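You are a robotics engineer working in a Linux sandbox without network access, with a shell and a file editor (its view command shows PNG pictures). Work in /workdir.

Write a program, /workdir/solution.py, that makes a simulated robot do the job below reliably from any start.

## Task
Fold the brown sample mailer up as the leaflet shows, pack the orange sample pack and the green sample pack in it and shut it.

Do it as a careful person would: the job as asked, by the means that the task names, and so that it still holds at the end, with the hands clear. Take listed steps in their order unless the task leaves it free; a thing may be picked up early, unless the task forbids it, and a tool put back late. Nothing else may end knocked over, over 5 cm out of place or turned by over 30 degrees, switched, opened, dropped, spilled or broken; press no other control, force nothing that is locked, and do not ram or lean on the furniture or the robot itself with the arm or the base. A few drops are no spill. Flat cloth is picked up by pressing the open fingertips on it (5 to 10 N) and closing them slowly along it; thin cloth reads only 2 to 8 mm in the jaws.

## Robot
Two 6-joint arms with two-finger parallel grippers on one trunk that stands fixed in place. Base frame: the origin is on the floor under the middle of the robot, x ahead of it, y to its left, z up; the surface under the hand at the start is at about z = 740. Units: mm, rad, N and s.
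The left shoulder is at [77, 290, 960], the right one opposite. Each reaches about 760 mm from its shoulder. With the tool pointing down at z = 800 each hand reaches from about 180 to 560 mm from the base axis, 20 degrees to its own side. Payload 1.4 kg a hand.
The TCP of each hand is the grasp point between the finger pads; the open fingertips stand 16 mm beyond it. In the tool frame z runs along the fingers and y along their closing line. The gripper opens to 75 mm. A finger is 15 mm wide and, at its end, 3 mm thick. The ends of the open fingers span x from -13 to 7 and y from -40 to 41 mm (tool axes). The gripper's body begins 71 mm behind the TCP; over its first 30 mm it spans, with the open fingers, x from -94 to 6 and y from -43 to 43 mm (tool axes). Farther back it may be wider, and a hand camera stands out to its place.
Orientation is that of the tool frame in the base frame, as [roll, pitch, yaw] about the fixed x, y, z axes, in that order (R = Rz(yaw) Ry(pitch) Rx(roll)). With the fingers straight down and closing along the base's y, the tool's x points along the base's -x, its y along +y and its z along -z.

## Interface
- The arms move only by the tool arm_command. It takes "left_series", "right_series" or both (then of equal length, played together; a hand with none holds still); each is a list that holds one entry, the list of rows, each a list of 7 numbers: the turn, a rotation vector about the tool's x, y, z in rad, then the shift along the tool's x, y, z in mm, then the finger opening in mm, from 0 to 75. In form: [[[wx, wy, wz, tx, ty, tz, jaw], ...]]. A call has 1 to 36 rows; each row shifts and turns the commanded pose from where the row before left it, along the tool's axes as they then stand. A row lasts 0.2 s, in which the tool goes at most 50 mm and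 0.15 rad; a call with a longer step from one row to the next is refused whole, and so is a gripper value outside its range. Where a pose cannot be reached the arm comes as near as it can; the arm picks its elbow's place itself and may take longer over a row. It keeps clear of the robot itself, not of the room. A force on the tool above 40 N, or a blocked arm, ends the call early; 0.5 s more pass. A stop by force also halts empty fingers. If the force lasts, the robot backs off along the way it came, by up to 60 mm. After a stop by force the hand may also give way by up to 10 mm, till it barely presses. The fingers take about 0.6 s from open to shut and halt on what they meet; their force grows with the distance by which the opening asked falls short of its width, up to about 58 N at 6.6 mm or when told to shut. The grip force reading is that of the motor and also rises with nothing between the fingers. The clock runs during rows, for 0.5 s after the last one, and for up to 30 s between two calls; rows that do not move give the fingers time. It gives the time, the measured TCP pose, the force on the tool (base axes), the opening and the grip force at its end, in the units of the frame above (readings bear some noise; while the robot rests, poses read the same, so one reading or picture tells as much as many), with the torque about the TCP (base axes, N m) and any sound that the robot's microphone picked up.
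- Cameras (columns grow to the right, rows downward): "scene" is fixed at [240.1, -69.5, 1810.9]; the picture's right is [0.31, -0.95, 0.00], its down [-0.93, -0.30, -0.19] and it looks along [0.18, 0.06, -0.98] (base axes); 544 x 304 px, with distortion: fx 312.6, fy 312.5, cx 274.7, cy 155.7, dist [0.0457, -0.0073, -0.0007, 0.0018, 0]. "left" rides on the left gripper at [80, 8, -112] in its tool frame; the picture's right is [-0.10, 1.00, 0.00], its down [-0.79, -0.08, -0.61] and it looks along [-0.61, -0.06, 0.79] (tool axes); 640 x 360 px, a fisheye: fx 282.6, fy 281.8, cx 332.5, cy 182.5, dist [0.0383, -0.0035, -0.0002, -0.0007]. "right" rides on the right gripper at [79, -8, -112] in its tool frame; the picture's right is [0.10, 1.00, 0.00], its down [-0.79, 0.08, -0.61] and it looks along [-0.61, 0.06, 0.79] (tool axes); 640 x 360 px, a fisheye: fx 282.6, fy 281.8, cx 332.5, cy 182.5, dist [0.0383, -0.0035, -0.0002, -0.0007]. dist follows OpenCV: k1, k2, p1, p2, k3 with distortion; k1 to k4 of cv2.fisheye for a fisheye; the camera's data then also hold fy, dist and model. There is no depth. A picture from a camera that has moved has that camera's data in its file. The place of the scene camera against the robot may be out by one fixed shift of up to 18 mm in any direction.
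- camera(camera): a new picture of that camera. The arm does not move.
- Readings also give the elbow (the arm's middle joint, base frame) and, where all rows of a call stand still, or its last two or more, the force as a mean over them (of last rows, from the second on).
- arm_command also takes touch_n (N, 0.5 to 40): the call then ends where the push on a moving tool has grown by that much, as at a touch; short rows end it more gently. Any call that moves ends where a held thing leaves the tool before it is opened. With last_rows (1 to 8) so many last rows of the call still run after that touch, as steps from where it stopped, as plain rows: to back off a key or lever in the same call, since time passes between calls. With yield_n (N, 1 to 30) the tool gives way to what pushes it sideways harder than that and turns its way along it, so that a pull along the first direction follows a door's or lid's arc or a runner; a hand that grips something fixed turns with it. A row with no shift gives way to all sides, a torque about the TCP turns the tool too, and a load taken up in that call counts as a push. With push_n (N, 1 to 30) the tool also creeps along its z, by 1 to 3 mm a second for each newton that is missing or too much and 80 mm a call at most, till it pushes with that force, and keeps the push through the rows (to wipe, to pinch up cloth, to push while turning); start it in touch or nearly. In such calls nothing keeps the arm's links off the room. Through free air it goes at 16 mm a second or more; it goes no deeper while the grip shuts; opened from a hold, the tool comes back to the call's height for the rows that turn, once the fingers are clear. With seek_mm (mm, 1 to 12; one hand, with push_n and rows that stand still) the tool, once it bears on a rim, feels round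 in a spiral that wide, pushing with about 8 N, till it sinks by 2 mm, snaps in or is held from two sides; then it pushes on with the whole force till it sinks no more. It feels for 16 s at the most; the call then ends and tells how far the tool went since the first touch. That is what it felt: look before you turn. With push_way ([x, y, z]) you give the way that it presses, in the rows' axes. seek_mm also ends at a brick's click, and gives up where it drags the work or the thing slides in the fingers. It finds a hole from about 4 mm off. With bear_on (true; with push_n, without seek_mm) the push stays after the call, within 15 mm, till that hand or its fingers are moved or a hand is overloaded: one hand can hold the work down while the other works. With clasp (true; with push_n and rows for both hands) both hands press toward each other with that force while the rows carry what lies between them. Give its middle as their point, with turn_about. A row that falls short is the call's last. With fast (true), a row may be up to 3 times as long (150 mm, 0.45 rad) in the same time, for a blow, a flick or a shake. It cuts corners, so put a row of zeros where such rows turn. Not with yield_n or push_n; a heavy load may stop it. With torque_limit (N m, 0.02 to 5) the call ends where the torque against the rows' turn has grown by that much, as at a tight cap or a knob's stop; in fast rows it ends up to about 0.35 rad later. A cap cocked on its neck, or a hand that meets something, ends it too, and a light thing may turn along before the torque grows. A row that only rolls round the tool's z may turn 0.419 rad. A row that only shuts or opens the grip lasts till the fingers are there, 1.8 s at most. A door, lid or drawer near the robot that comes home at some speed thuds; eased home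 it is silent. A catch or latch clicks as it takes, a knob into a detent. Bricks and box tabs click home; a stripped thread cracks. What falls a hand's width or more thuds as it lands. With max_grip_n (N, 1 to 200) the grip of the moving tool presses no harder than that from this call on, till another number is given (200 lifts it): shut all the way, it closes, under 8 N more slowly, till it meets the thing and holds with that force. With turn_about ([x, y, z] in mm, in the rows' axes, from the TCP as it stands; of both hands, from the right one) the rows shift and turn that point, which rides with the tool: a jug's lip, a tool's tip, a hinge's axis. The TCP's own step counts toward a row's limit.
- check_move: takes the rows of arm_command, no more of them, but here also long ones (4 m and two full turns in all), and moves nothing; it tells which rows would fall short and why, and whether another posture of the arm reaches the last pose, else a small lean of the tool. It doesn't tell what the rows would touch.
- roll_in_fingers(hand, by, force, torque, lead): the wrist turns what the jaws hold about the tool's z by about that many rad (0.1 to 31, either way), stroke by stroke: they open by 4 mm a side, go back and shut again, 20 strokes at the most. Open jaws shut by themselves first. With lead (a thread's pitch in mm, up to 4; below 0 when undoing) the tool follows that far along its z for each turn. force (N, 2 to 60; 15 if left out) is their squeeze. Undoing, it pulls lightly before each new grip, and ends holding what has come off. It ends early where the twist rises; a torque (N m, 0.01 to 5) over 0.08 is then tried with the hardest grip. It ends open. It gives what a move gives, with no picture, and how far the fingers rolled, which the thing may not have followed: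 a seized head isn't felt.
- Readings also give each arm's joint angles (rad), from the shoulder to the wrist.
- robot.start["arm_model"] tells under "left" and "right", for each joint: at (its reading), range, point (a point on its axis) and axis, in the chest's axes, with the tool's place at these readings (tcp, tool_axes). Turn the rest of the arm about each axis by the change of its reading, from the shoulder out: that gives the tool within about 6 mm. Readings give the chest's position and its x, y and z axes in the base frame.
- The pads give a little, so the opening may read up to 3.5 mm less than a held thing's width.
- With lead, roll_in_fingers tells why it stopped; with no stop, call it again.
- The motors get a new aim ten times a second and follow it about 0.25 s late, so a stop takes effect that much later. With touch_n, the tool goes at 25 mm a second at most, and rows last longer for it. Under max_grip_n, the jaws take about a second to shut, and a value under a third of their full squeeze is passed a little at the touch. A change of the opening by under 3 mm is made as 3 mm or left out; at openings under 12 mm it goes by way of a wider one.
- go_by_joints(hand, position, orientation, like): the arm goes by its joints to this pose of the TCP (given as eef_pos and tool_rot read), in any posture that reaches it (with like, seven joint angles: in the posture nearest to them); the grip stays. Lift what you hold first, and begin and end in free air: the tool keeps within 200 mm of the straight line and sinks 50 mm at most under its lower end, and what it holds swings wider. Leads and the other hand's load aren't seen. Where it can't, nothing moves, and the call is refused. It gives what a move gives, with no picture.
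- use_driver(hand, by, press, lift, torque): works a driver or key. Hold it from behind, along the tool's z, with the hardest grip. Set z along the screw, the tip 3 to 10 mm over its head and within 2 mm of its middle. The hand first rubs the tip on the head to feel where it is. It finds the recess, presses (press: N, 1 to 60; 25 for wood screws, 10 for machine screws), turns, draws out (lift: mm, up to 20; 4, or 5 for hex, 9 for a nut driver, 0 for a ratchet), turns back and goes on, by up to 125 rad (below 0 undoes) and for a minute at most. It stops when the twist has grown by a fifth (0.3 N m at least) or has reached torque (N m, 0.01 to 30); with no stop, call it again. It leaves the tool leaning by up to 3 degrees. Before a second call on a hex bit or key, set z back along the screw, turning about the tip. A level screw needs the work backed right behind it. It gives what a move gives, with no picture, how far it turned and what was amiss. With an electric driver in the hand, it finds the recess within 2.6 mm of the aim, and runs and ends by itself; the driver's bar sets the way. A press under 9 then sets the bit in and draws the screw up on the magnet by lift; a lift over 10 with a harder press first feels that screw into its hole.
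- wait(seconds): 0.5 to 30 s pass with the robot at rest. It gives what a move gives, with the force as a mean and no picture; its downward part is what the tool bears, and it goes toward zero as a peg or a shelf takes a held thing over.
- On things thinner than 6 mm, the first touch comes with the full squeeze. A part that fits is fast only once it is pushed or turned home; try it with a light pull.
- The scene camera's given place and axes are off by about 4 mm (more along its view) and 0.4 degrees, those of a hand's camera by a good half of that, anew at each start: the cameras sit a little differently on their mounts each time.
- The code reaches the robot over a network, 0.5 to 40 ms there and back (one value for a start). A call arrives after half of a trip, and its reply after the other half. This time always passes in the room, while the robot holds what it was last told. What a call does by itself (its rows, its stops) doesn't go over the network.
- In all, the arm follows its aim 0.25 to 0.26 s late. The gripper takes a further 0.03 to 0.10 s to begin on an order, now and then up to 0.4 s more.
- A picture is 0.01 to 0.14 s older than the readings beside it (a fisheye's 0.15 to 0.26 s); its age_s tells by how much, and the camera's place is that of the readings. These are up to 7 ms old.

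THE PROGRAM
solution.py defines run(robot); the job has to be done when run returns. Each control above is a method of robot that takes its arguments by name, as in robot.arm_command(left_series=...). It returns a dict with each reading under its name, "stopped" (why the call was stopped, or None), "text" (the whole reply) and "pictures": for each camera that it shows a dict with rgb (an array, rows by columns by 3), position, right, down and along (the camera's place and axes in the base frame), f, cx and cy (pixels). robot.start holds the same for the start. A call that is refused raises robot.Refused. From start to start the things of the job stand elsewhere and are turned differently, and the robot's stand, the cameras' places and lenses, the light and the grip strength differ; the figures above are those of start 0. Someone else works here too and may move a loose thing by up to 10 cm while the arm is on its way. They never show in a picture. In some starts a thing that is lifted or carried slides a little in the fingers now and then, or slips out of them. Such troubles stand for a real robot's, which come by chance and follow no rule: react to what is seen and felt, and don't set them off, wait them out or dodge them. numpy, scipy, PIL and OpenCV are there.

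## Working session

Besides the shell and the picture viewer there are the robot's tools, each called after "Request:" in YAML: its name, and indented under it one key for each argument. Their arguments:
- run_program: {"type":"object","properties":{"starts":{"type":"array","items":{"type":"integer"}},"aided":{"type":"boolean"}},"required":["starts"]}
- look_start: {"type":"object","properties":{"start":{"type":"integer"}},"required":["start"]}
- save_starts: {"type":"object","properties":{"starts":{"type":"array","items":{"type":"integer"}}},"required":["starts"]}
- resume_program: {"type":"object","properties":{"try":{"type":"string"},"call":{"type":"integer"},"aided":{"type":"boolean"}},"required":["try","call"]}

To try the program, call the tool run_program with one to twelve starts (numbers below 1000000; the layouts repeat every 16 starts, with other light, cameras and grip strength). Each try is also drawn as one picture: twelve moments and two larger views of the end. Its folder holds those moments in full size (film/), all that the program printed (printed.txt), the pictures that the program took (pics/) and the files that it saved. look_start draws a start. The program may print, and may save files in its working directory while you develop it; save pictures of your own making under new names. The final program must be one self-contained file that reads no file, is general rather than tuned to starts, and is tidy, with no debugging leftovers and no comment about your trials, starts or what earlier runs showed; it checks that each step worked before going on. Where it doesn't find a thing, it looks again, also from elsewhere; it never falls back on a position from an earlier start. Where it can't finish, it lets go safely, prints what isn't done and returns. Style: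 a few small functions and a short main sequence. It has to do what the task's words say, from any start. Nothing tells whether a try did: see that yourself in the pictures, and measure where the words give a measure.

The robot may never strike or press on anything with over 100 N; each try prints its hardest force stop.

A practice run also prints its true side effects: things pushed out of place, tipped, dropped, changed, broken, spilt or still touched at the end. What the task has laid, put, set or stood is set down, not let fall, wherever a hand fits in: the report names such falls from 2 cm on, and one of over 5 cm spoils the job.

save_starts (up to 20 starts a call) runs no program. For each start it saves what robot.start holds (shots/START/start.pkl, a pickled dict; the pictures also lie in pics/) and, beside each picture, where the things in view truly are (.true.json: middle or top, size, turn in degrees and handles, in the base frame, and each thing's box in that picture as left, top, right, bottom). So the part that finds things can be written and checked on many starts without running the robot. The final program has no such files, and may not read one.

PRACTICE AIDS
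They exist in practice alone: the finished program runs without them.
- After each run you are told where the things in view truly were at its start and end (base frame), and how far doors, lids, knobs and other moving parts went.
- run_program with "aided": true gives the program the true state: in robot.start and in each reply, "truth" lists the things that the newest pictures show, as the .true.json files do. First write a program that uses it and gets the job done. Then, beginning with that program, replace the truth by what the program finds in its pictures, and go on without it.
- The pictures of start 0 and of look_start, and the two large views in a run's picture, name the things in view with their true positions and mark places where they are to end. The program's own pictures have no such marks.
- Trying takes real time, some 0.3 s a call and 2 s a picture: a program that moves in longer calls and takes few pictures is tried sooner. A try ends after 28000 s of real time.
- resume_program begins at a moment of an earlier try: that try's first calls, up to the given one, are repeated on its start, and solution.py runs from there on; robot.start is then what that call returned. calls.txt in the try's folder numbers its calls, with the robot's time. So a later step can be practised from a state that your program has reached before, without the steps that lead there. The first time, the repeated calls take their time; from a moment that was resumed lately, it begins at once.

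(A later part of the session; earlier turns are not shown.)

Request:
run_program:
  starts: [101,102,103,104,105,106,107,108]

```text
start 101: the program ran to its end; ended at 1027 s after 627 calls; force stops 0; side effects: none; picture: runs/125_start101/film.png
truly, at the start (base frame, mm): brown sample mailer middle [268.0, -54.0, 741.0], turned -109.0 degrees; orange sample pack middle [359.0, 372.0, 749.0], turned 47.0 degrees; brown sample mailer inside top [272.0, -56.0, 743.0], turned -109.0 degrees; green sample pack middle [264.0, -337.0, 749.0], turned -18.0 degrees; brown sample mailer right lid wing middle [406.0, -220.0, 741.0], turned to 0.0 degrees (shut 90.0, open 0.0); brown sample mailer right back ear middle [314.0, -200.0, 741.0], turned to 0.0 degrees (shut 90.0, open 0.0); brown sample mailer lid middle [442.0, -116.0, 741.0], turned to 0.0 degrees (shut 90.0, open 0.0); brown sample mailer back wall middle [356.0, -85.0, 741.0], turned to -0.0 degrees (shut 90.0, open 0.0); brown sample mailer left front ear middle [222.0, 92.0, 741.0], turned to -0.0 degrees (shut 90.0, open 0.0); brown sample mailer left outer wall middle [311.0, 68.0, 741.0], turned to 0.0 degrees (shut 90.0, open 0.0); brown sample mailer left wall top middle [323.0, 101.0, 741.0], turned to 0.0 degrees (shut 90.0, open 0.0); brown sample mailer right outer wall middle [225.0, -177.0, 741.0], turned to 0.0 degrees (shut 90.0, open 0.0); brown sample mailer right wall top middle [213.0, -210.0, 741.0], turned to 0.0 degrees (shut 90.0, open 0.0); brown sample mailer tuck flap middle [525.0, -145.0, 741.0], turned to -0.0 degrees (shut 90.0, open 0.0); brown sample mailer left inner wall middle [334.0, 133.0, 741.0], turned to 0.0 degrees (shut 90.0, open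 0.0); brown sample mailer front wall middle [181.0, -24.0, 741.0], turned to 0.0 degrees (shut 90.0, open 0.0)
truly, at the end (base frame, mm): brown sample mailer left wall top middle [362.0, 101.0, 805.0], turned to 87.8 degrees (shut 90.0, open 0.0); brown sample mailer right wall top middle [363.0, -89.0, 805.0], turned to 88.1 degrees (shut 90.0, open 0.0); brown sample mailer left outer wall middle [362.0, 104.0, 773.0], turned to 89.6 degrees (shut 90.0, open 0.0); brown sample mailer left lid wing middle [362.0, 91.0, 779.0], turned to 93.2 degrees (shut 90.0, open 0.0); brown sample mailer left inner wall middle [362.0, 97.0, 774.0], turned to 91.5 degrees (shut 90.0, open 0.0); brown sample mailer right outer wall middle [363.0, -93.0, 773.0], turned to 89.6 degrees (shut 90.0, open 0.0); brown sample mailer right lid wing middle [363.0, -80.0, 779.0], turned to 92.5 degrees (shut 90.0, open 0.0); brown sample mailer right inner wall middle [363.0, -86.0, 774.0], turned to 91.2 degrees (shut 90.0, open 0.0); brown sample mailer lid middle [363.0, 6.0, 802.0], turned to 91.2 degrees (shut 90.0, open 0.0); brown sample mailer back wall middle [423.0, 6.0, 773.0], turned to 91.0 degrees (shut 90.0, open 0.0); brown sample mailer front wall middle [300.0, 5.0, 773.0], turned to 89.3 degrees (shut 90.0, open 0.0); mailer leaflet middle [787.0, 107.0, 873.0], turned -95.0 degrees
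truly, parts that move: brown sample mailer right lid wing turns from 90 (shut) to 0 (open) degrees: 0 at the start, 0 to 156.9 on the way, 92.5 at the end; brown sample mailer right back ear turns from 90 (shut) to 0 (open) degrees: 0 at the start, -78.9 to 155.5 on the way, 89.5 at the end; brown sample mailer lid turns from 90 (shut) to 0 (open) degrees: 0 at the start, -82.4 to 91.2 on the way, 91.2 at the end; brown sample mailer back wall turns from 90 (shut) to 0 (open) degrees: -0 at the start, -0.8 to 161.7 on the way, 91 at the end; brown sample mailer left front ear turns from 90 (shut) to 0 (open) degrees: -0 at the start, -37.5 to 159.2 on the way, 89.5 at the end; brown sample mailer left outer wall turns from 90 (shut) to 0 (open) degrees: 0 at the start, -0.1 to 90.5 on the way, 89.6 at the end; brown sample mailer left wall top turns from 90 (shut) to 0 (open) degrees: 0 at the start, -0.5 to 90.5 on the way, 87.8 at the end; brown sample mailer right outer wall turns from 90 (shut) to 0 (open) degrees: 0 at the start, -0.1 to 90.5 on the way, 89.6 at the end
Done: find the blank
Done: move the orange pack aside
Done: move the green pack aside
Done: lay the blank square
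Done: turn up the left strip's end
Done: turn up the right strip's end
Done: raise the back wall
Trouble: the wall slipped from the fingers
Done: raise the front wall
Done: fold the right ears in
Done: fold the left ears in
Done: square the end walls
Done: roll and lock the left wall
Done: roll and lock the right wall
Done: let the tray stand
Done: pack the orange pack
Done: pack the green pack
Done: bend the tuck flap
Done: bend the lid's wings
Done: shut the lid

start 102: the program ran to its end; ended at 972 s after 566 calls; force stops 0; side effects: none; picture: runs/125_start102/film.png
truly, at the start (base frame, mm): brown sample mailer middle [453.0, -95.0, 741.0], turned -147.0 degrees; orange sample pack middle [387.0, 337.0, 749.0], turned 98.0 degrees; brown sample mailer inside top [455.0, -98.0, 743.0], turned -147.0 degrees; green sample pack middle [380.0, -372.0, 749.0], turned 84.0 degrees; brown sample mailer right inner wall middle [287.0, -204.0, 741.0], turned to 0.0 degrees (shut 90.0, open 0.0); brown sample mailer right wall top middle [315.0, -185.0, 741.0], turned to 0.0 degrees (shut 90.0, open 0.0); brown sample mailer right outer wall middle [344.0, -166.0, 741.0], turned to 0.0 degrees (shut 90.0, open 0.0); brown sample mailer right front ear middle [300.0, -85.0, 741.0], turned to -0.0 degrees (shut 90.0, open 0.0); brown sample mailer right back ear middle [401.0, -239.0, 741.0], turned to 0.0 degrees (shut 90.0, open 0.0); brown sample mailer front wall middle [402.0, -17.0, 741.0], turned to 0.0 degrees (shut 90.0, open 0.0); brown sample mailer right lid wing middle [462.0, -311.0, 741.0], turned to 0.0 degrees (shut 90.0, open 0.0); brown sample mailer back wall middle [504.0, -173.0, 741.0], turned to -0.0 degrees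 (shut 90.0, open 0.0); brown sample mailer lid middle [554.0, -249.0, 741.0], turned to 0.0 degrees (shut 90.0, open 0.0); brown sample mailer left outer wall middle [562.0, -24.0, 741.0], turned to 0.0 degrees (shut 90.0, open 0.0); brown sample mailer left front ear middle [505.0, 49.0, 741.0], turned to -0.0 degrees (shut 90.0, open 0.0); brown sample mailer left back ear middle [606.0, -105.0, 741.0], turned to 0.0 degrees (shut 90.0, open 0.0)
truly, at the end (base frame, mm): brown sample mailer left wall top middle [387.0, 106.0, 805.0], turned to 87.8 degrees (shut 90.0, open 0.0); brown sample mailer right wall top middle [394.0, -84.0, 805.0], turned to 90.2 degrees (shut 90.0, open 0.0); brown sample mailer left outer wall middle [387.0, 109.0, 773.0], turned to 89.6 degrees (shut 90.0, open 0.0); brown sample mailer left lid wing middle [388.0, 96.0, 779.0], turned to 93.5 degrees (shut 90.0, open 0.0); brown sample mailer left inner wall middle [387.0, 102.0, 774.0], turned to 91.6 degrees (shut 90.0, open 0.0); brown sample mailer right outer wall middle [394.0, -88.0, 773.0], turned to 89.6 degrees (shut 90.0, open 0.0); brown sample mailer right lid wing middle [394.0, -75.0, 779.0], turned to 91.5 degrees (shut 90.0, open 0.0); brown sample mailer right inner wall middle [394.0, -80.0, 773.0], turned to 89.2 degrees (shut 90.0, open 0.0); brown sample mailer lid middle [391.0, 11.0, 802.0], turned to 91.1 degrees (shut 90.0, open 0.0); brown sample mailer back wall middle [451.0, 13.0, 773.0], turned to 91.1 degrees (shut 90.0, open 0.0); brown sample mailer front wall middle [329.0, 9.0, 773.0], turned to 89.3 degrees (shut 90.0, open 0.0)
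truly, parts that move: brown sample mailer right inner wall turns from 90 (shut) to 0 (open) degrees: 0 at the start, 0 to 127.9 on the way, 89.2 at the end; brown sample mailer right wall top turns from 90 (shut) to 0 (open) degrees: 0 at the start, -1 to 91.9 on the way, 90.2 at the end; brown sample mailer right outer wall turns from 90 (shut) to 0 (open) degrees: 0 at the start, -0.1 to 90.5 on the way, 89.6 at the end; brown sample mailer right front ear turns from 90 (shut) to 0 (open) degrees: -0 at the start, -55.9 to 153.6 on the way, 89.5 at the end; brown sample mailer right back ear turns from 90 (shut) to 0 (open) degrees: 0 at the start, -78.9 to 156.4 on the way, 89.5 at the end; brown sample mailer front wall turns from 90 (shut) to 0 (open) degrees: 0 at the start, 0 to 154.1 on the way, 89.3 at the end; brown sample mailer right lid wing turns from 90 (shut) to 0 (open) degrees: 0 at the start, 0 to 155.3 on the way, 91.5 at the end; brown sample mailer back wall turns from 90 (shut) to 0 (open) degrees: -0 at the start, -0.9 to 161.3 on the way, 91.1 at the end
Done: find the blank
Done: move the orange pack aside
Done: move the green pack aside
Done: lay the blank square
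Done: turn up the left strip's end
Done: turn up the right strip's end
Done: raise the back wall
Done: raise the front wall
Done: fold the right ears in
Done: fold the left ears in
Done: square the end walls
Done: roll and lock the left wall
Done: roll and lock the right wall
Done: let the tray stand
Done: pack the orange pack
Done: pack the green pack
Done: bend the tuck flap
Done: bend the lid's wings
Done: shut the lid

start 103: the program ran to its end; ended at 1131 s after 687 calls; force stops 1, the hardest at 40 N; side effects: none; picture: runs/125_start103/film.png
truly, at the start (base frame, mm): brown sample mailer middle [289.0, 22.0, 741.0], turned -72.0 degrees; orange sample pack middle [337.0, 409.0, 749.0], turned 54.0 degrees; brown sample mailer inside top [293.0, 23.0, 743.0], turned -72.0 degrees; green sample pack middle [360.0, -331.0, 749.0], turned -131.0 degrees; brown sample mailer right outer wall middle [329.0, -102.0, 741.0], turned to 0.0 degrees (shut 90.0, open 0.0); brown sample mailer left back ear middle [339.0, 167.0, 741.0], turned to 0.0 degrees (shut 90.0, open 0.0); brown sample mailer right wall top middle [340.0, -135.0, 741.0], turned to 0.0 degrees (shut 90.0, open 0.0); brown sample mailer right inner wall middle [351.0, -167.0, 741.0], turned to 0.0 degrees (shut 90.0, open 0.0); brown sample mailer right front ear middle [240.0, -123.0, 741.0], turned to -0.0 degrees (shut 90.0, open 0.0); brown sample mailer left lid wing middle [431.0, 184.0, 741.0], turned to 0.0 degrees (shut 90.0, open 0.0); brown sample mailer right back ear middle [414.0, -66.0, 741.0], turned to 0.0 degrees (shut 90.0, open 0.0); brown sample mailer left outer wall middle [249.0, 146.0, 741.0], turned to 0.0 degrees (shut 90.0, open 0.0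); brown sample mailer left wall top middle [238.0, 179.0, 741.0], turned to 0.0 degrees (shut 90.0, open 0.0); brown sample mailer left inner wall middle [228.0, 211.0, 741.0], turned to 0.0 degrees (shut 90.0, open 0.0); brown sample mailer back wall middle [378.0, 51.0, 741.0], turned to -0.0 degrees (shut 90.0, open 0.0); brown sample mailer front wall middle [201.0, -7.0, 741.0], turned to 0.0 degrees (shut 90.0, open 0.0)
truly, at the end (base frame, mm): brown sample mailer left wall top middle [355.0, 100.0, 805.0], turned to 87.0 degrees (shut 90.0, open 0.0); brown sample mailer right wall top middle [357.0, -90.0, 805.0], turned to 89.2 degrees (shut 90.0, open 0.0); brown sample mailer left outer wall middle [355.0, 103.0, 773.0], turned to 89.6 degrees (shut 90.0, open 0.0); brown sample mailer right outer wall middle [357.0, -94.0, 773.0], turned to 89.6 degrees (shut 90.0, open 0.0); brown sample mailer left lid wing middle [355.0, 90.0, 779.0], turned to 94.2 degrees (shut 90.0, open 0.0); brown sample mailer left inner wall middle [355.0, 96.0, 774.0], turned to 92.3 degrees (shut 90.0, open 0.0); brown sample mailer right lid wing middle [357.0, -81.0, 779.0], turned to 92.0 degrees (shut 90.0, open 0.0); brown sample mailer right inner wall middle [357.0, -87.0, 774.0], turned to 90.1 degrees (shut 90.0, open 0.0); brown sample mailer lid middle [356.0, 5.0, 802.0], turned to 91.1 degrees (shut 90.0, open 0.0); brown sample mailer back wall middle [417.0, 5.0, 773.0], turned to 91.1 degrees (shut 90.0, open 0.0); brown sample mailer front wall middle [294.0, 4.0, 773.0], turned to 89.3 degrees (shut 90.0, open 0.0)
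truly, parts that move: brown sample mailer right outer wall turns from 90 (shut) to 0 (open) degrees: 0 at the start, -0.1 to 90.4 on the way, 89.6 at the end; brown sample mailer left back ear turns from 90 (shut) to 0 (open) degrees: 0 at the start, -78.9 to 153.4 on the way, 89.5 at the end; brown sample mailer right wall top turns from 90 (shut) to 0 (open) degrees: 0 at the start, -1.3 to 90.9 on the way, 89.2 at the end; brown sample mailer right inner wall turns from 90 (shut) to 0 (open) degrees: 0 at the start, 0 to 125.5 on the way, 90.1 at the end; brown sample mailer right front ear turns from 90 (shut) to 0 (open) degrees: -0 at the start, -43.2 to 157.3 on the way, 89.5 at the end; brown sample mailer left lid wing turns from 90 (shut) to 0 (open) degrees: 0 at the start, 0 to 157.9 on the way, 94.2 at the end; brown sample mailer right back ear turns from 90 (shut) to 0 (open) degrees: 0 at the start, -78.9 to 154.2 on the way, 89.5 at the end; brown sample mailer left outer wall turns from 90 (shut) to 0 (open) degrees: 0 at the start, -0.1 to 90.5 on the way, 89.6 at the end
Done: find the blank
Done: move the orange pack aside
Done: move the green pack aside
Done: lay the blank square
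Done: turn up the left strip's end
Trouble: a move was stopped: stopped in row 7 (right hand): the force on the tool passed its limit at 40 N (the readings are from after the stop); the commanded pose is now the measured one
Done: turn up the right strip's end
Trouble: the front wall still lies flat
Done: raise the back wall
Done: raise the front wall
Done: fold the right ears in
Done: fold the left ears in
Done: square the end walls
Done: roll and lock the left wall
Done: roll and lock the right wall
Done: let the tray stand
Done: pack the orange pack
Done: pack the green pack
Done: bend the tuck flap
Done: bend the lid's wings
Done: shut the lid

start 104: the program ran to its end; ended at 591 s after 397 calls; force stops 1, the hardest at 40 N; side effects: none; picture: runs/125_start104/film.png
truly, at the start (base frame, mm): brown sample mailer middle [374.0, 146.0, 741.0], turned -128.0 degrees; orange sample pack middle [479.0, 496.0, 749.0], turned 142.0 degrees; brown sample mailer inside top [377.0, 144.0, 743.0], turned -128.0 degrees; green sample pack middle [417.0, -227.0, 749.0], turned -145.0 degrees; brown sample mailer left front ear middle [375.0, 299.0, 741.0], turned to -0.0 degrees (shut 90.0, open 0.0); brown sample mailer right lid wing middle [454.0, -55.0, 741.0], turned to 0.0 degrees (shut 90.0, open 0.0); brown sample mailer front wall middle [300.0, 202.0, 741.0], turned to 0.0 degrees (shut 90.0, open 0.0); brown sample mailer right inner wall middle [252.0, -12.0, 741.0], turned to 0.0 degrees (shut 90.0, open 0.0); brown sample mailer right back ear middle [372.0, -7.0, 741.0], turned to 0.0 degrees (shut 90.0, open 0.0); brown sample mailer left inner wall middle [495.0, 304.0, 741.0], turned to 0.0 degrees (shut 90.0, open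 0.0); brown sample mailer left wall top middle [474.0, 277.0, 741.0], turned to 0.0 degrees (shut 90.0, open 0.0)
truly, at the end (base frame, mm): brown sample mailer middle [370.0, 0.0, 741.0], turned -89.0 degrees; orange sample pack middle [369.0, 440.0, 749.0], turned -180.0 degrees; brown sample mailer inside top [374.0, 0.0, 743.0], turned -89.0 degrees; green sample pack middle [415.0, -383.0, 749.0], turned -179.0 degrees; brown sample mailer right inner wall middle [374.0, -197.0, 751.0], turned to 16.3 degrees (shut 90.0, open 0.0); brown sample mailer left lid wing middle [524.0, 113.0, 822.0], turned to 15.7 degrees (shut 90.0, open 0.0); brown sample mailer left inner wall middle [366.0, 198.0, 751.0], turned to 15.3 degrees (shut 90.0, open 0.0); brown sample mailer right lid wing middle [532.0, -107.0, 817.0], turned to 0.0 degrees (shut 90.0, open 0.0); brown sample mailer right wall top middle [374.0, -164.0, 742.0], turned to -0.0 degrees (shut 90.0, open 0.0); brown sample mailer right back ear middle [458.0, -120.0, 760.0], turned to 0.0 degrees (shut 90.0, open 0.0); brown sample mailer left wall top middle [367.0, 165.0, 742.0], turned to -0.0 degrees (shut 90.0, open 0.0); brown sample mailer left back ear middle [453.0, 125.0, 760.0], turned to 0.0 degrees (shut 90.0, open 0.0); brown sample mailer right outer wall middle [373.0, -130.0, 742.0], turned to 0.5 degrees (shut 90.0, open 0.0); brown sample mailer left outer wall middle [367.0, 130.0, 742.0], turned to 0.5 degrees (shut 90.0, open 0.0); brown sample mailer right front ear middle [282.0, -124.0, 749.0], turned to 0.4 degrees (shut 90.0, open 0.0); brown sample mailer left front ear middle [277.0, 121.0, 749.0], turned to 0.0 degrees (shut 90.0, open 0.0)
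truly, parts that move: brown sample mailer left front ear turns from 90 (shut) to 0 (open) degrees: -0 at the start, -0 to -0 on the way, 0 at the end; brown sample mailer right lid wing turns from 90 (shut) to 0 (open) degrees: 0 at the start, 0 to 0 on the way, 0 at the end; brown sample mailer front wall turns from 90 (shut) to 0 (open) degrees: 0 at the start, 0 to 65.3 on the way, 13.5 at the end; brown sample mailer right inner wall turns from 90 (shut) to 0 (open) degrees: 0 at the start, -0.1 to 41.3 on the way, 16.3 at the end; brown sample mailer right back ear turns from 90 (shut) to 0 (open) degrees: 0 at the start, 0 to 0 on the way, 0 at the end; brown sample mailer left inner wall turns from 90 (shut) to 0 (open) degrees: 0 at the start, -0.1 to 43.5 on the way, 15.3 at the end; brown sample mailer left wall top turns from 90 (shut) to 0 (open) degrees: 0 at the start, -0.9 to 11.3 on the way, -0 at the end; brown sample mailer left outer wall turns from 90 (shut) to 0 (open) degrees: 0 at the start, -0.1 to 1.7 on the way, 0.5 at the end
Done: find the blank
Done: move the orange pack aside
Done: move the green pack aside
Done: lay the blank square
Done: turn up the left strip's end
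Done: turn up the right strip's end
Trouble: a move was stopped: stopped in row 2 (right hand): the force on the tool passed its limit at 40 N (the readings are from after the stop); the commanded pose is now the measured one
Trouble: the lid is not in the jaws
Trouble: the lid is not in the jaws
Trouble: the lid is not in the jaws
Not done: raise the back wall; raise the front wall; fold the right ears in; fold the left ears in; square the end walls; roll and lock the left wall; roll and lock the right wall; let the tray stand; pack the orange pack; pack the green pack; bend the tuck flap; bend the lid's wings; shut the lid

start 105: the program ran to its end; ended at 1021 s after 615 calls; force stops 0; side effects: none; picture: runs/125_start105/film.png
truly, at the start (base frame, mm): brown sample mailer middle [432.0, -1.0, 741.0], turned -107.0 degrees; orange sample pack middle [491.0, 312.0, 749.0], turned 59.0 degrees; brown sample mailer inside top [436.0, -2.0, 743.0], turned -107.0 degrees; green sample pack middle [498.0, -291.0, 749.0], turned 67.0 degrees; brown sample mailer left front ear middle [380.0, 143.0, 741.0], turned to -0.0 degrees (shut 90.0, open 0.0); brown sample mailer front wall middle [344.0, 26.0, 741.0], turned to 0.0 degrees (shut 90.0, open 0.0); brown sample mailer left outer wall middle [470.0, 124.0, 741.0], turned to 0.0 degrees (shut 90.0, open 0.0); brown sample mailer left wall top middle [480.0, 157.0, 741.0], turned to 0.0 degrees (shut 90.0, open 0.0); brown sample mailer left inner wall middle [490.0, 190.0, 741.0], turned to 0.0 degrees (shut 90.0, open 0.0); brown sample mailer right front ear middle [309.0, -91.0, 741.0], turned to -0.0 degrees (shut 90.0, open 0.0); brown sample mailer left back ear middle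 [556.0, 90.0, 741.0], turned to 0.0 degrees (shut 90.0, open 0.0); brown sample mailer back wall middle [522.0, -28.0, 741.0], turned to -0.0 degrees (shut 90.0, open 0.0); brown sample mailer right outer wall middle [395.0, -125.0, 741.0], turned to 0.0 degrees (shut 90.0, open 0.0); brown sample mailer right wall top middle [385.0, -159.0, 741.0], turned to 0.0 degrees (shut 90.0, open 0.0); brown sample mailer right inner wall middle [375.0, -191.0, 741.0], turned to 0.0 degrees (shut 90.0, open 0.0); brown sample mailer right back ear middle [485.0, -145.0, 741.0], turned to 0.0 degrees (shut 90.0, open 0.0)
truly, at the end (base frame, mm): brown sample mailer left wall top middle [370.0, 104.0, 805.0], turned to 88.1 degrees (shut 90.0, open 0.0); brown sample mailer right wall top middle [371.0, -86.0, 805.0], turned to 88.9 degrees (shut 90.0, open 0.0); brown sample mailer left outer wall middle [370.0, 108.0, 773.0], turned to 89.6 degrees (shut 90.0, open 0.0); brown sample mailer left lid wing middle [370.0, 95.0, 779.0], turned to 93.4 degrees (shut 90.0, open 0.0); brown sample mailer left inner wall middle [370.0, 101.0, 774.0], turned to 91.3 degrees (shut 90.0, open 0.0); brown sample mailer right outer wall middle [371.0, -89.0, 773.0], turned to 89.6 degrees (shut 90.0, open 0.0); brown sample mailer right lid wing middle [371.0, -77.0, 779.0], turned to 91.6 degrees (shut 90.0, open 0.0); brown sample mailer right inner wall middle [371.0, -82.0, 774.0], turned to 90.5 degrees (shut 90.0, open 0.0); brown sample mailer lid middle [371.0, 9.0, 802.0], turned to 91.1 degrees (shut 90.0, open 0.0); brown sample mailer back wall middle [431.0, 10.0, 773.0], turned to 91.1 degrees (shut 90.0, open 0.0); brown sample mailer front wall middle [309.0, 9.0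, 773.0], turned to 89.2 degrees (shut 90.0, open 0.0)
truly, parts that move: brown sample mailer left front ear turns from 90 (shut) to 0 (open) degrees: -0 at the start, -30.3 to 154.1 on the way, 89.5 at the end; brown sample mailer front wall turns from 90 (shut) to 0 (open) degrees: 0 at the start, 0 to 147.5 on the way, 89.2 at the end; brown sample mailer left outer wall turns from 90 (shut) to 0 (open) degrees: 0 at the start, -0.1 to 90.5 on the way, 89.6 at the end; brown sample mailer left wall top turns from 90 (shut) to 0 (open) degrees: 0 at the start, -1.3 to 90.7 on the way, 88.1 at the end; brown sample mailer left inner wall turns from 90 (shut) to 0 (open) degrees: 0 at the start, -0.3 to 128.5 on the way, 91.3 at the end; brown sample mailer right front ear turns from 90 (shut) to 0 (open) degrees: -0 at the start, -30.3 to 153.7 on the way, 89.5 at the end; brown sample mailer left back ear turns from 90 (shut) to 0 (open) degrees: 0 at the start, -78.9 to 156.2 on the way, 89.5 at the end; brown sample mailer back wall turns from 90 (shut) to 0 (open) degrees: -0 at the start, -0.8 to 161.7 on the way, 91.1 at the end
Done: find the blank
Done: move the orange pack aside
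Done: move the green pack aside
Done: lay the blank square
Done: turn up the left strip's end
Done: turn up the right strip's end
Done: raise the back wall
Done: raise the front wall
Done: fold the right ears in
Done: fold the left ears in
Done: square the end walls
Done: roll and lock the left wall
Done: roll and lock the right wall
Done: let the tray stand
Done: pack the orange pack
Done: pack the green pack
Done: bend the tuck flap
Done: bend the lid's wings
Done: shut the lid

start 106: the program ran to its end; ended at 1010 s after 615 calls; force stops 0; side effects: none; picture: runs/125_start106/film.png
truly, at the start (base frame, mm): brown sample mailer middle [390.0, 101.0, 741.0], turned -78.0 degrees; orange sample pack middle [412.0, 478.0, 749.0], turned 130.0 degrees; brown sample mailer inside top [394.0, 102.0, 743.0], turned -78.0 degrees; green sample pack middle [466.0, -183.0, 749.0], turned 16.0 degrees; brown sample mailer left wall top middle [355.0, 262.0, 741.0], turned to 0.0 degrees (shut 90.0, open 0.0); brown sample mailer left inner wall middle [347.0, 295.0, 741.0], turned to 0.0 degrees (shut 90.0, open 0.0); brown sample mailer left outer wall middle [362.0, 228.0, 741.0], turned to 0.0 degrees (shut 90.0, open 0.0); brown sample mailer right front ear middle [327.0, -39.0, 741.0], turned to -0.0 degrees (shut 90.0, open 0.0); brown sample mailer left front ear middle [275.0, 200.0, 741.0], turned to -0.0 degrees (shut 90.0, open 0.0); brown sample mailer left back ear middle [454.0, 240.0, 741.0], turned to 0.0 degrees (shut 90.0, open 0.0); brown sample mailer front wall middle [300.0, 81.0, 741.0], turned to 0.0 degrees (shut 90.0, open 0.0); brown sample mailer right outer wall middle [419.0, -26.0, 741.0], turned to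 0.0 degrees (shut 90.0, open 0.0); brown sample mailer right wall top middle [426.0, -60.0, 741.0], turned to 0.0 degrees (shut 90.0, open 0.0); brown sample mailer right inner wall middle [433.0, -94.0, 741.0], turned to 0.0 degrees (shut 90.0, open 0.0); brown sample mailer back wall middle [481.0, 121.0, 741.0], turned to -0.0 degrees (shut 90.0, open 0.0); brown sample mailer left lid wing middle [548.0, 249.0, 741.0], turned to 0.0 degrees (shut 90.0, open 0.0)
truly, at the end (base frame, mm): brown sample mailer left wall top middle [382.0, 110.0, 805.0], turned to 87.4 degrees (shut 90.0, open 0.0); brown sample mailer right wall top middle [383.0, -80.0, 805.0], turned to 89.2 degrees (shut 90.0, open 0.0); brown sample mailer left outer wall middle [382.0, 113.0, 773.0], turned to 89.6 degrees (shut 90.0, open 0.0); brown sample mailer left lid wing middle [382.0, 102.0, 779.0], turned to 89.1 degrees (shut 90.0, open 0.0); brown sample mailer left inner wall middle [382.0, 106.0, 774.0], turned to 92.0 degrees (shut 90.0, open 0.0); brown sample mailer right outer wall middle [383.0, -84.0, 773.0], turned to 89.6 degrees (shut 90.0, open 0.0); brown sample mailer right lid wing middle [383.0, -72.0, 779.0], turned to 89.8 degrees (shut 90.0, open 0.0); brown sample mailer right inner wall middle [383.0, -77.0, 774.0], turned to 90.1 degrees (shut 90.0, open 0.0); brown sample mailer lid middle [383.0, 15.0, 802.0], turned to 91.1 degrees (shut 90.0, open 0.0); brown sample mailer back wall middle [443.0, 15.0, 773.0], turned to 91.1 degrees (shut 90.0, open 0.0); brown sample mailer front wall middle [321.0, 15.0, 773.0], turned to 89.3 degrees (shut 90.0, open 0.0)
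truly, parts that move: brown sample mailer left wall top turns from 90 (shut) to 0 (open) degrees: 0 at the start, -1.3 to 90.3 on the way, 87.4 at the end; brown sample mailer left inner wall turns from 90 (shut) to 0 (open) degrees: 0 at the start, 0 to 129.7 on the way, 92 at the end; brown sample mailer left outer wall turns from 90 (shut) to 0 (open) degrees: 0 at the start, -0.1 to 90.5 on the way, 89.6 at the end; brown sample mailer right front ear turns from 90 (shut) to 0 (open) degrees: -0 at the start, -33.6 to 151.7 on the way, 89.5 at the end; brown sample mailer left front ear turns from 90 (shut) to 0 (open) degrees: -0 at the start, -33.6 to 157.4 on the way, 89.5 at the end; brown sample mailer left back ear turns from 90 (shut) to 0 (open) degrees: 0 at the start, -78.9 to 154.7 on the way, 89.5 at the end; brown sample mailer front wall turns from 90 (shut) to 0 (open) degrees: 0 at the start, 0 to 148.3 on the way, 89.3 at the end; brown sample mailer right outer wall turns from 90 (shut) to 0 (open) degrees: 0 at the start, -0.1 to 90.5 on the way, 89.6 at the end
Done: find the blank
Done: move the orange pack aside
Done: move the green pack aside
Done: lay the blank square
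Trouble: the side strip still lies flat
Trouble: the side strip still lies flat
Done: turn up the left strip's end
Done: turn up the right strip's end
Done: raise the back wall
Done: raise the front wall
Done: fold the right ears in
Done: fold the left ears in
Done: square the end walls
Done: roll and lock the left wall
Done: roll and lock the right wall
Done: let the tray stand
Done: pack the orange pack
Done: pack the green pack
Done: bend the tuck flap
Done: bend the lid's wings
Done: shut the lid

start 107: the program ran to its end; ended at 1045 s after 632 calls; force stops 0; side effects: none; picture: runs/125_start107/film.png
truly, at the start (base frame, mm): brown sample mailer middle [399.0, 15.0, 741.0], turned -73.0 degrees; orange sample pack middle [562.0, 434.0, 749.0], turned 109.0 degrees; brown sample mailer inside top [403.0, 16.0, 743.0], turned -73.0 degrees; green sample pack middle [445.0, -364.0, 749.0], turned -105.0 degrees; brown sample mailer left wall top middle [352.0, 173.0, 741.0], turned to 0.0 degrees (shut 90.0, open 0.0); brown sample mailer left outer wall middle [362.0, 139.0, 741.0], turned to 0.0 degrees (shut 90.0, open 0.0); brown sample mailer left inner wall middle [342.0, 205.0, 741.0], turned to 0.0 degrees (shut 90.0, open 0.0); brown sample mailer left back ear middle [452.0, 158.0, 741.0], turned to 0.0 degrees (shut 90.0, open 0.0); brown sample mailer left front ear middle [277.0, 106.0, 741.0], turned to -0.0 degrees (shut 90.0, open 0.0); brown sample mailer right front ear middle [347.0, -129.0, 741.0], turned to -0.0 degrees (shut 90.0, open 0.0); brown sample mailer front wall middle [311.0, -12.0, 741.0], turned to 0.0 degrees (shut 90.0, open 0.0); brown sample mailer right outer wall middle [437.0, -110.0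, 741.0], turned to 0.0 degrees (shut 90.0, open 0.0); brown sample mailer back wall middle [489.0, 41.0, 741.0], turned to -0.0 degrees (shut 90.0, open 0.0); brown sample mailer right wall top middle [447.0, -143.0, 741.0], turned to 0.0 degrees (shut 90.0, open 0.0); brown sample mailer left lid wing middle [546.0, 174.0, 741.0], turned to 0.0 degrees (shut 90.0, open 0.0); brown sample mailer right inner wall middle [457.0, -176.0, 741.0], turned to 0.0 degrees (shut 90.0, open 0.0)
truly, at the end (base frame, mm): brown sample mailer left wall top middle [387.0, 103.0, 805.0], turned to 85.7 degrees (shut 90.0, open 0.0); brown sample mailer right wall top middle [390.0, -88.0, 805.0], turned to 88.8 degrees (shut 90.0, open 0.0); brown sample mailer left outer wall middle [387.0, 106.0, 773.0], turned to 89.6 degrees (shut 90.0, open 0.0); brown sample mailer left lid wing middle [388.0, 93.0, 779.0], turned to 93.9 degrees (shut 90.0, open 0.0); brown sample mailer left inner wall middle [388.0, 99.0, 774.0], turned to 93.6 degrees (shut 90.0, open 0.0); brown sample mailer right outer wall middle [390.0, -91.0, 773.0], turned to 89.6 degrees (shut 90.0, open 0.0); brown sample mailer right lid wing middle [390.0, -80.0, 779.0], turned to 89.1 degrees (shut 90.0, open 0.0); brown sample mailer right inner wall middle [390.0, -84.0, 774.0], turned to 90.6 degrees (shut 90.0, open 0.0); brown sample mailer lid middle [389.0, 7.0, 802.0], turned to 91.1 degrees (shut 90.0, open 0.0); brown sample mailer back wall middle [449.0, 8.0, 773.0], turned to 91.1 degrees (shut 90.0, open 0.0); brown sample mailer front wall middle [327.0, 7.0, 773.0], turned to 89.3 degrees (shut 90.0, open 0.0)
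truly, parts that move: brown sample mailer left wall top turns from 90 (shut) to 0 (open) degrees: 0 at the start, -0.6 to 90.2 on the way, 85.7 at the end; brown sample mailer left outer wall turns from 90 (shut) to 0 (open) degrees: 0 at the start, -0.1 to 90.5 on the way, 89.6 at the end; brown sample mailer left inner wall turns from 90 (shut) to 0 (open) degrees: 0 at the start, -0.1 to 124.8 on the way, 93.6 at the end; brown sample mailer left back ear turns from 90 (shut) to 0 (open) degrees: 0 at the start, -78.9 to 156.9 on the way, 89.5 at the end; brown sample mailer left front ear turns from 90 (shut) to 0 (open) degrees: -0 at the start, -48.2 to 157.1 on the way, 89.5 at the end; brown sample mailer right front ear turns from 90 (shut) to 0 (open) degrees: -0 at the start, -48.2 to 154.8 on the way, 89.5 at the end; brown sample mailer front wall turns from 90 (shut) to 0 (open) degrees: 0 at the start, 0 to 151.9 on the way, 89.3 at the end; brown sample mailer right outer wall turns from 90 (shut) to 0 (open) degrees: 0 at the start, -0.1 to 90.5 on the way, 89.6 at the end
Done: find the blank
Done: move the orange pack aside
Done: move the green pack aside
Done: lay the blank square
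Done: turn up the left strip's end
Done: turn up the right strip's end
Done: raise the back wall
Done: raise the front wall
Done: fold the right ears in
Done: fold the left ears in
Done: square the end walls
Done: roll and lock the left wall
Done: roll and lock the right wall
Done: let the tray stand
Done: pack the orange pack
Done: pack the green pack
Done: bend the tuck flap
Done: bend the lid's wings
Done: shut the lid

start 108: the program ran to its end; ended at 992 s after 562 calls; force stops 0; side effects: none; picture: runs/125_start108/film.png
truly, at the start (base frame, mm): brown sample mailer middle [395.0, 174.0, 741.0], turned -104.0 degrees; orange sample pack middle [400.0, 529.0, 749.0], turned -176.0 degrees; brown sample mailer inside top [399.0, 173.0, 743.0], turned -104.0 degrees; green sample pack middle [424.0, -245.0, 749.0], turned 32.0 degrees; brown sample mailer left front ear middle [336.0, 315.0, 741.0], turned to -0.0 degrees (shut 90.0, open 0.0); brown sample mailer left inner wall middle [444.0, 367.0, 741.0], turned to 0.0 degrees (shut 90.0, open 0.0); brown sample mailer left wall top middle [435.0, 334.0, 741.0], turned to 0.0 degrees (shut 90.0, open 0.0); brown sample mailer right inner wall middle [346.0, -19.0, 741.0], turned to 0.0 degrees (shut 90.0, open 0.0); brown sample mailer left outer wall middle [427.0, 300.0, 741.0], turned to 0.0 degrees (shut 90.0, open 0.0); brown sample mailer front wall middle [305.0, 196.0, 741.0], turned to 0.0 degrees (shut 90.0, open 0.0); brown sample mailer right wall top middle [355.0, 14.0, 741.0], turned to 0.0 degrees (shut 90.0, open 0.0)
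truly, at the end (base frame, mm): brown sample mailer left wall top middle [379.0, 95.0, 805.0], turned to 87.6 degrees (shut 90.0, open 0.0); brown sample mailer right wall top middle [381.0, -96.0, 805.0], turned to 89.2 degrees (shut 90.0, open 0.0); brown sample mailer left outer wall middle [379.0, 98.0, 773.0], turned to 89.6 degrees (shut 90.0, open 0.0); brown sample mailer left lid wing middle [380.0, 86.0, 779.0], turned to 92.8 degrees (shut 90.0, open 0.0); brown sample mailer left inner wall middle [379.0, 91.0, 774.0], turned to 91.7 degrees (shut 90.0, open 0.0); brown sample mailer right outer wall middle [381.0, -99.0, 773.0], turned to 89.6 degrees (shut 90.0, open 0.0); brown sample mailer right lid wing middle [382.0, -86.0, 779.0], turned to 92.2 degrees (shut 90.0, open 0.0); brown sample mailer right inner wall middle [381.0, -92.0, 774.0], turned to 90.2 degrees (shut 90.0, open 0.0); brown sample mailer lid middle [381.0, 0.0, 802.0], turned to 91.2 degrees (shut 90.0, open 0.0); brown sample mailer back wall middle [441.0, 0.0, 773.0], turned to 91.0 degrees (shut 90.0, open 0.0); brown sample mailer front wall middle [318.0, -1.0, 773.0], turned to 89.3 degrees (shut 90.0, open 0.0)
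truly, parts that move: brown sample mailer left front ear turns from 90 (shut) to 0 (open) degrees: -0 at the start, -62.9 to 155.8 on the way, 89.5 at the end; brown sample mailer left inner wall turns from 90 (shut) to 0 (open) degrees: 0 at the start, 0 to 125.9 on the way, 91.7 at the end; brown sample mailer left wall top turns from 90 (shut) to 0 (open) degrees: 0 at the start, -0.3 to 90.6 on the way, 87.6 at the end; brown sample mailer right inner wall turns from 90 (shut) to 0 (open) degrees: 0 at the start, -0.1 to 124.5 on the way, 90.2 at the end; brown sample mailer left outer wall turns from 90 (shut) to 0 (open) degrees: 0 at the start, -0.1 to 90.5 on the way, 89.6 at the end; brown sample mailer front wall turns from 90 (shut) to 0 (open) degrees: 0 at the start, 0 to 156.3 on the way, 89.3 at the end; brown sample mailer right wall top turns from 90 (shut) to 0 (open) degrees: 0 at the start, -0.8 to 90.8 on the way, 89.2 at the end; brown sample mailer back wall turns from 90 (shut) to 0 (open) degrees: -0 at the start, -0.7 to 161.4 on the way, 91 at the end
Done: find the blank
Done: move the orange pack aside
Done: move the green pack aside
Done: lay the blank square
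Done: turn up the left strip's end
Done: turn up the right strip's end
Done: raise the back wall
Done: raise the front wall
Done: fold the right ears in
Done: fold the left ears in
Done: square the end walls
Done: roll and lock the left wall
Done: roll and lock the right wall
Done: let the tray stand
Done: pack the orange pack
Done: pack the green pack
Done: bend the tuck flap
Done: bend the lid's wings
Done: shut the lid
```

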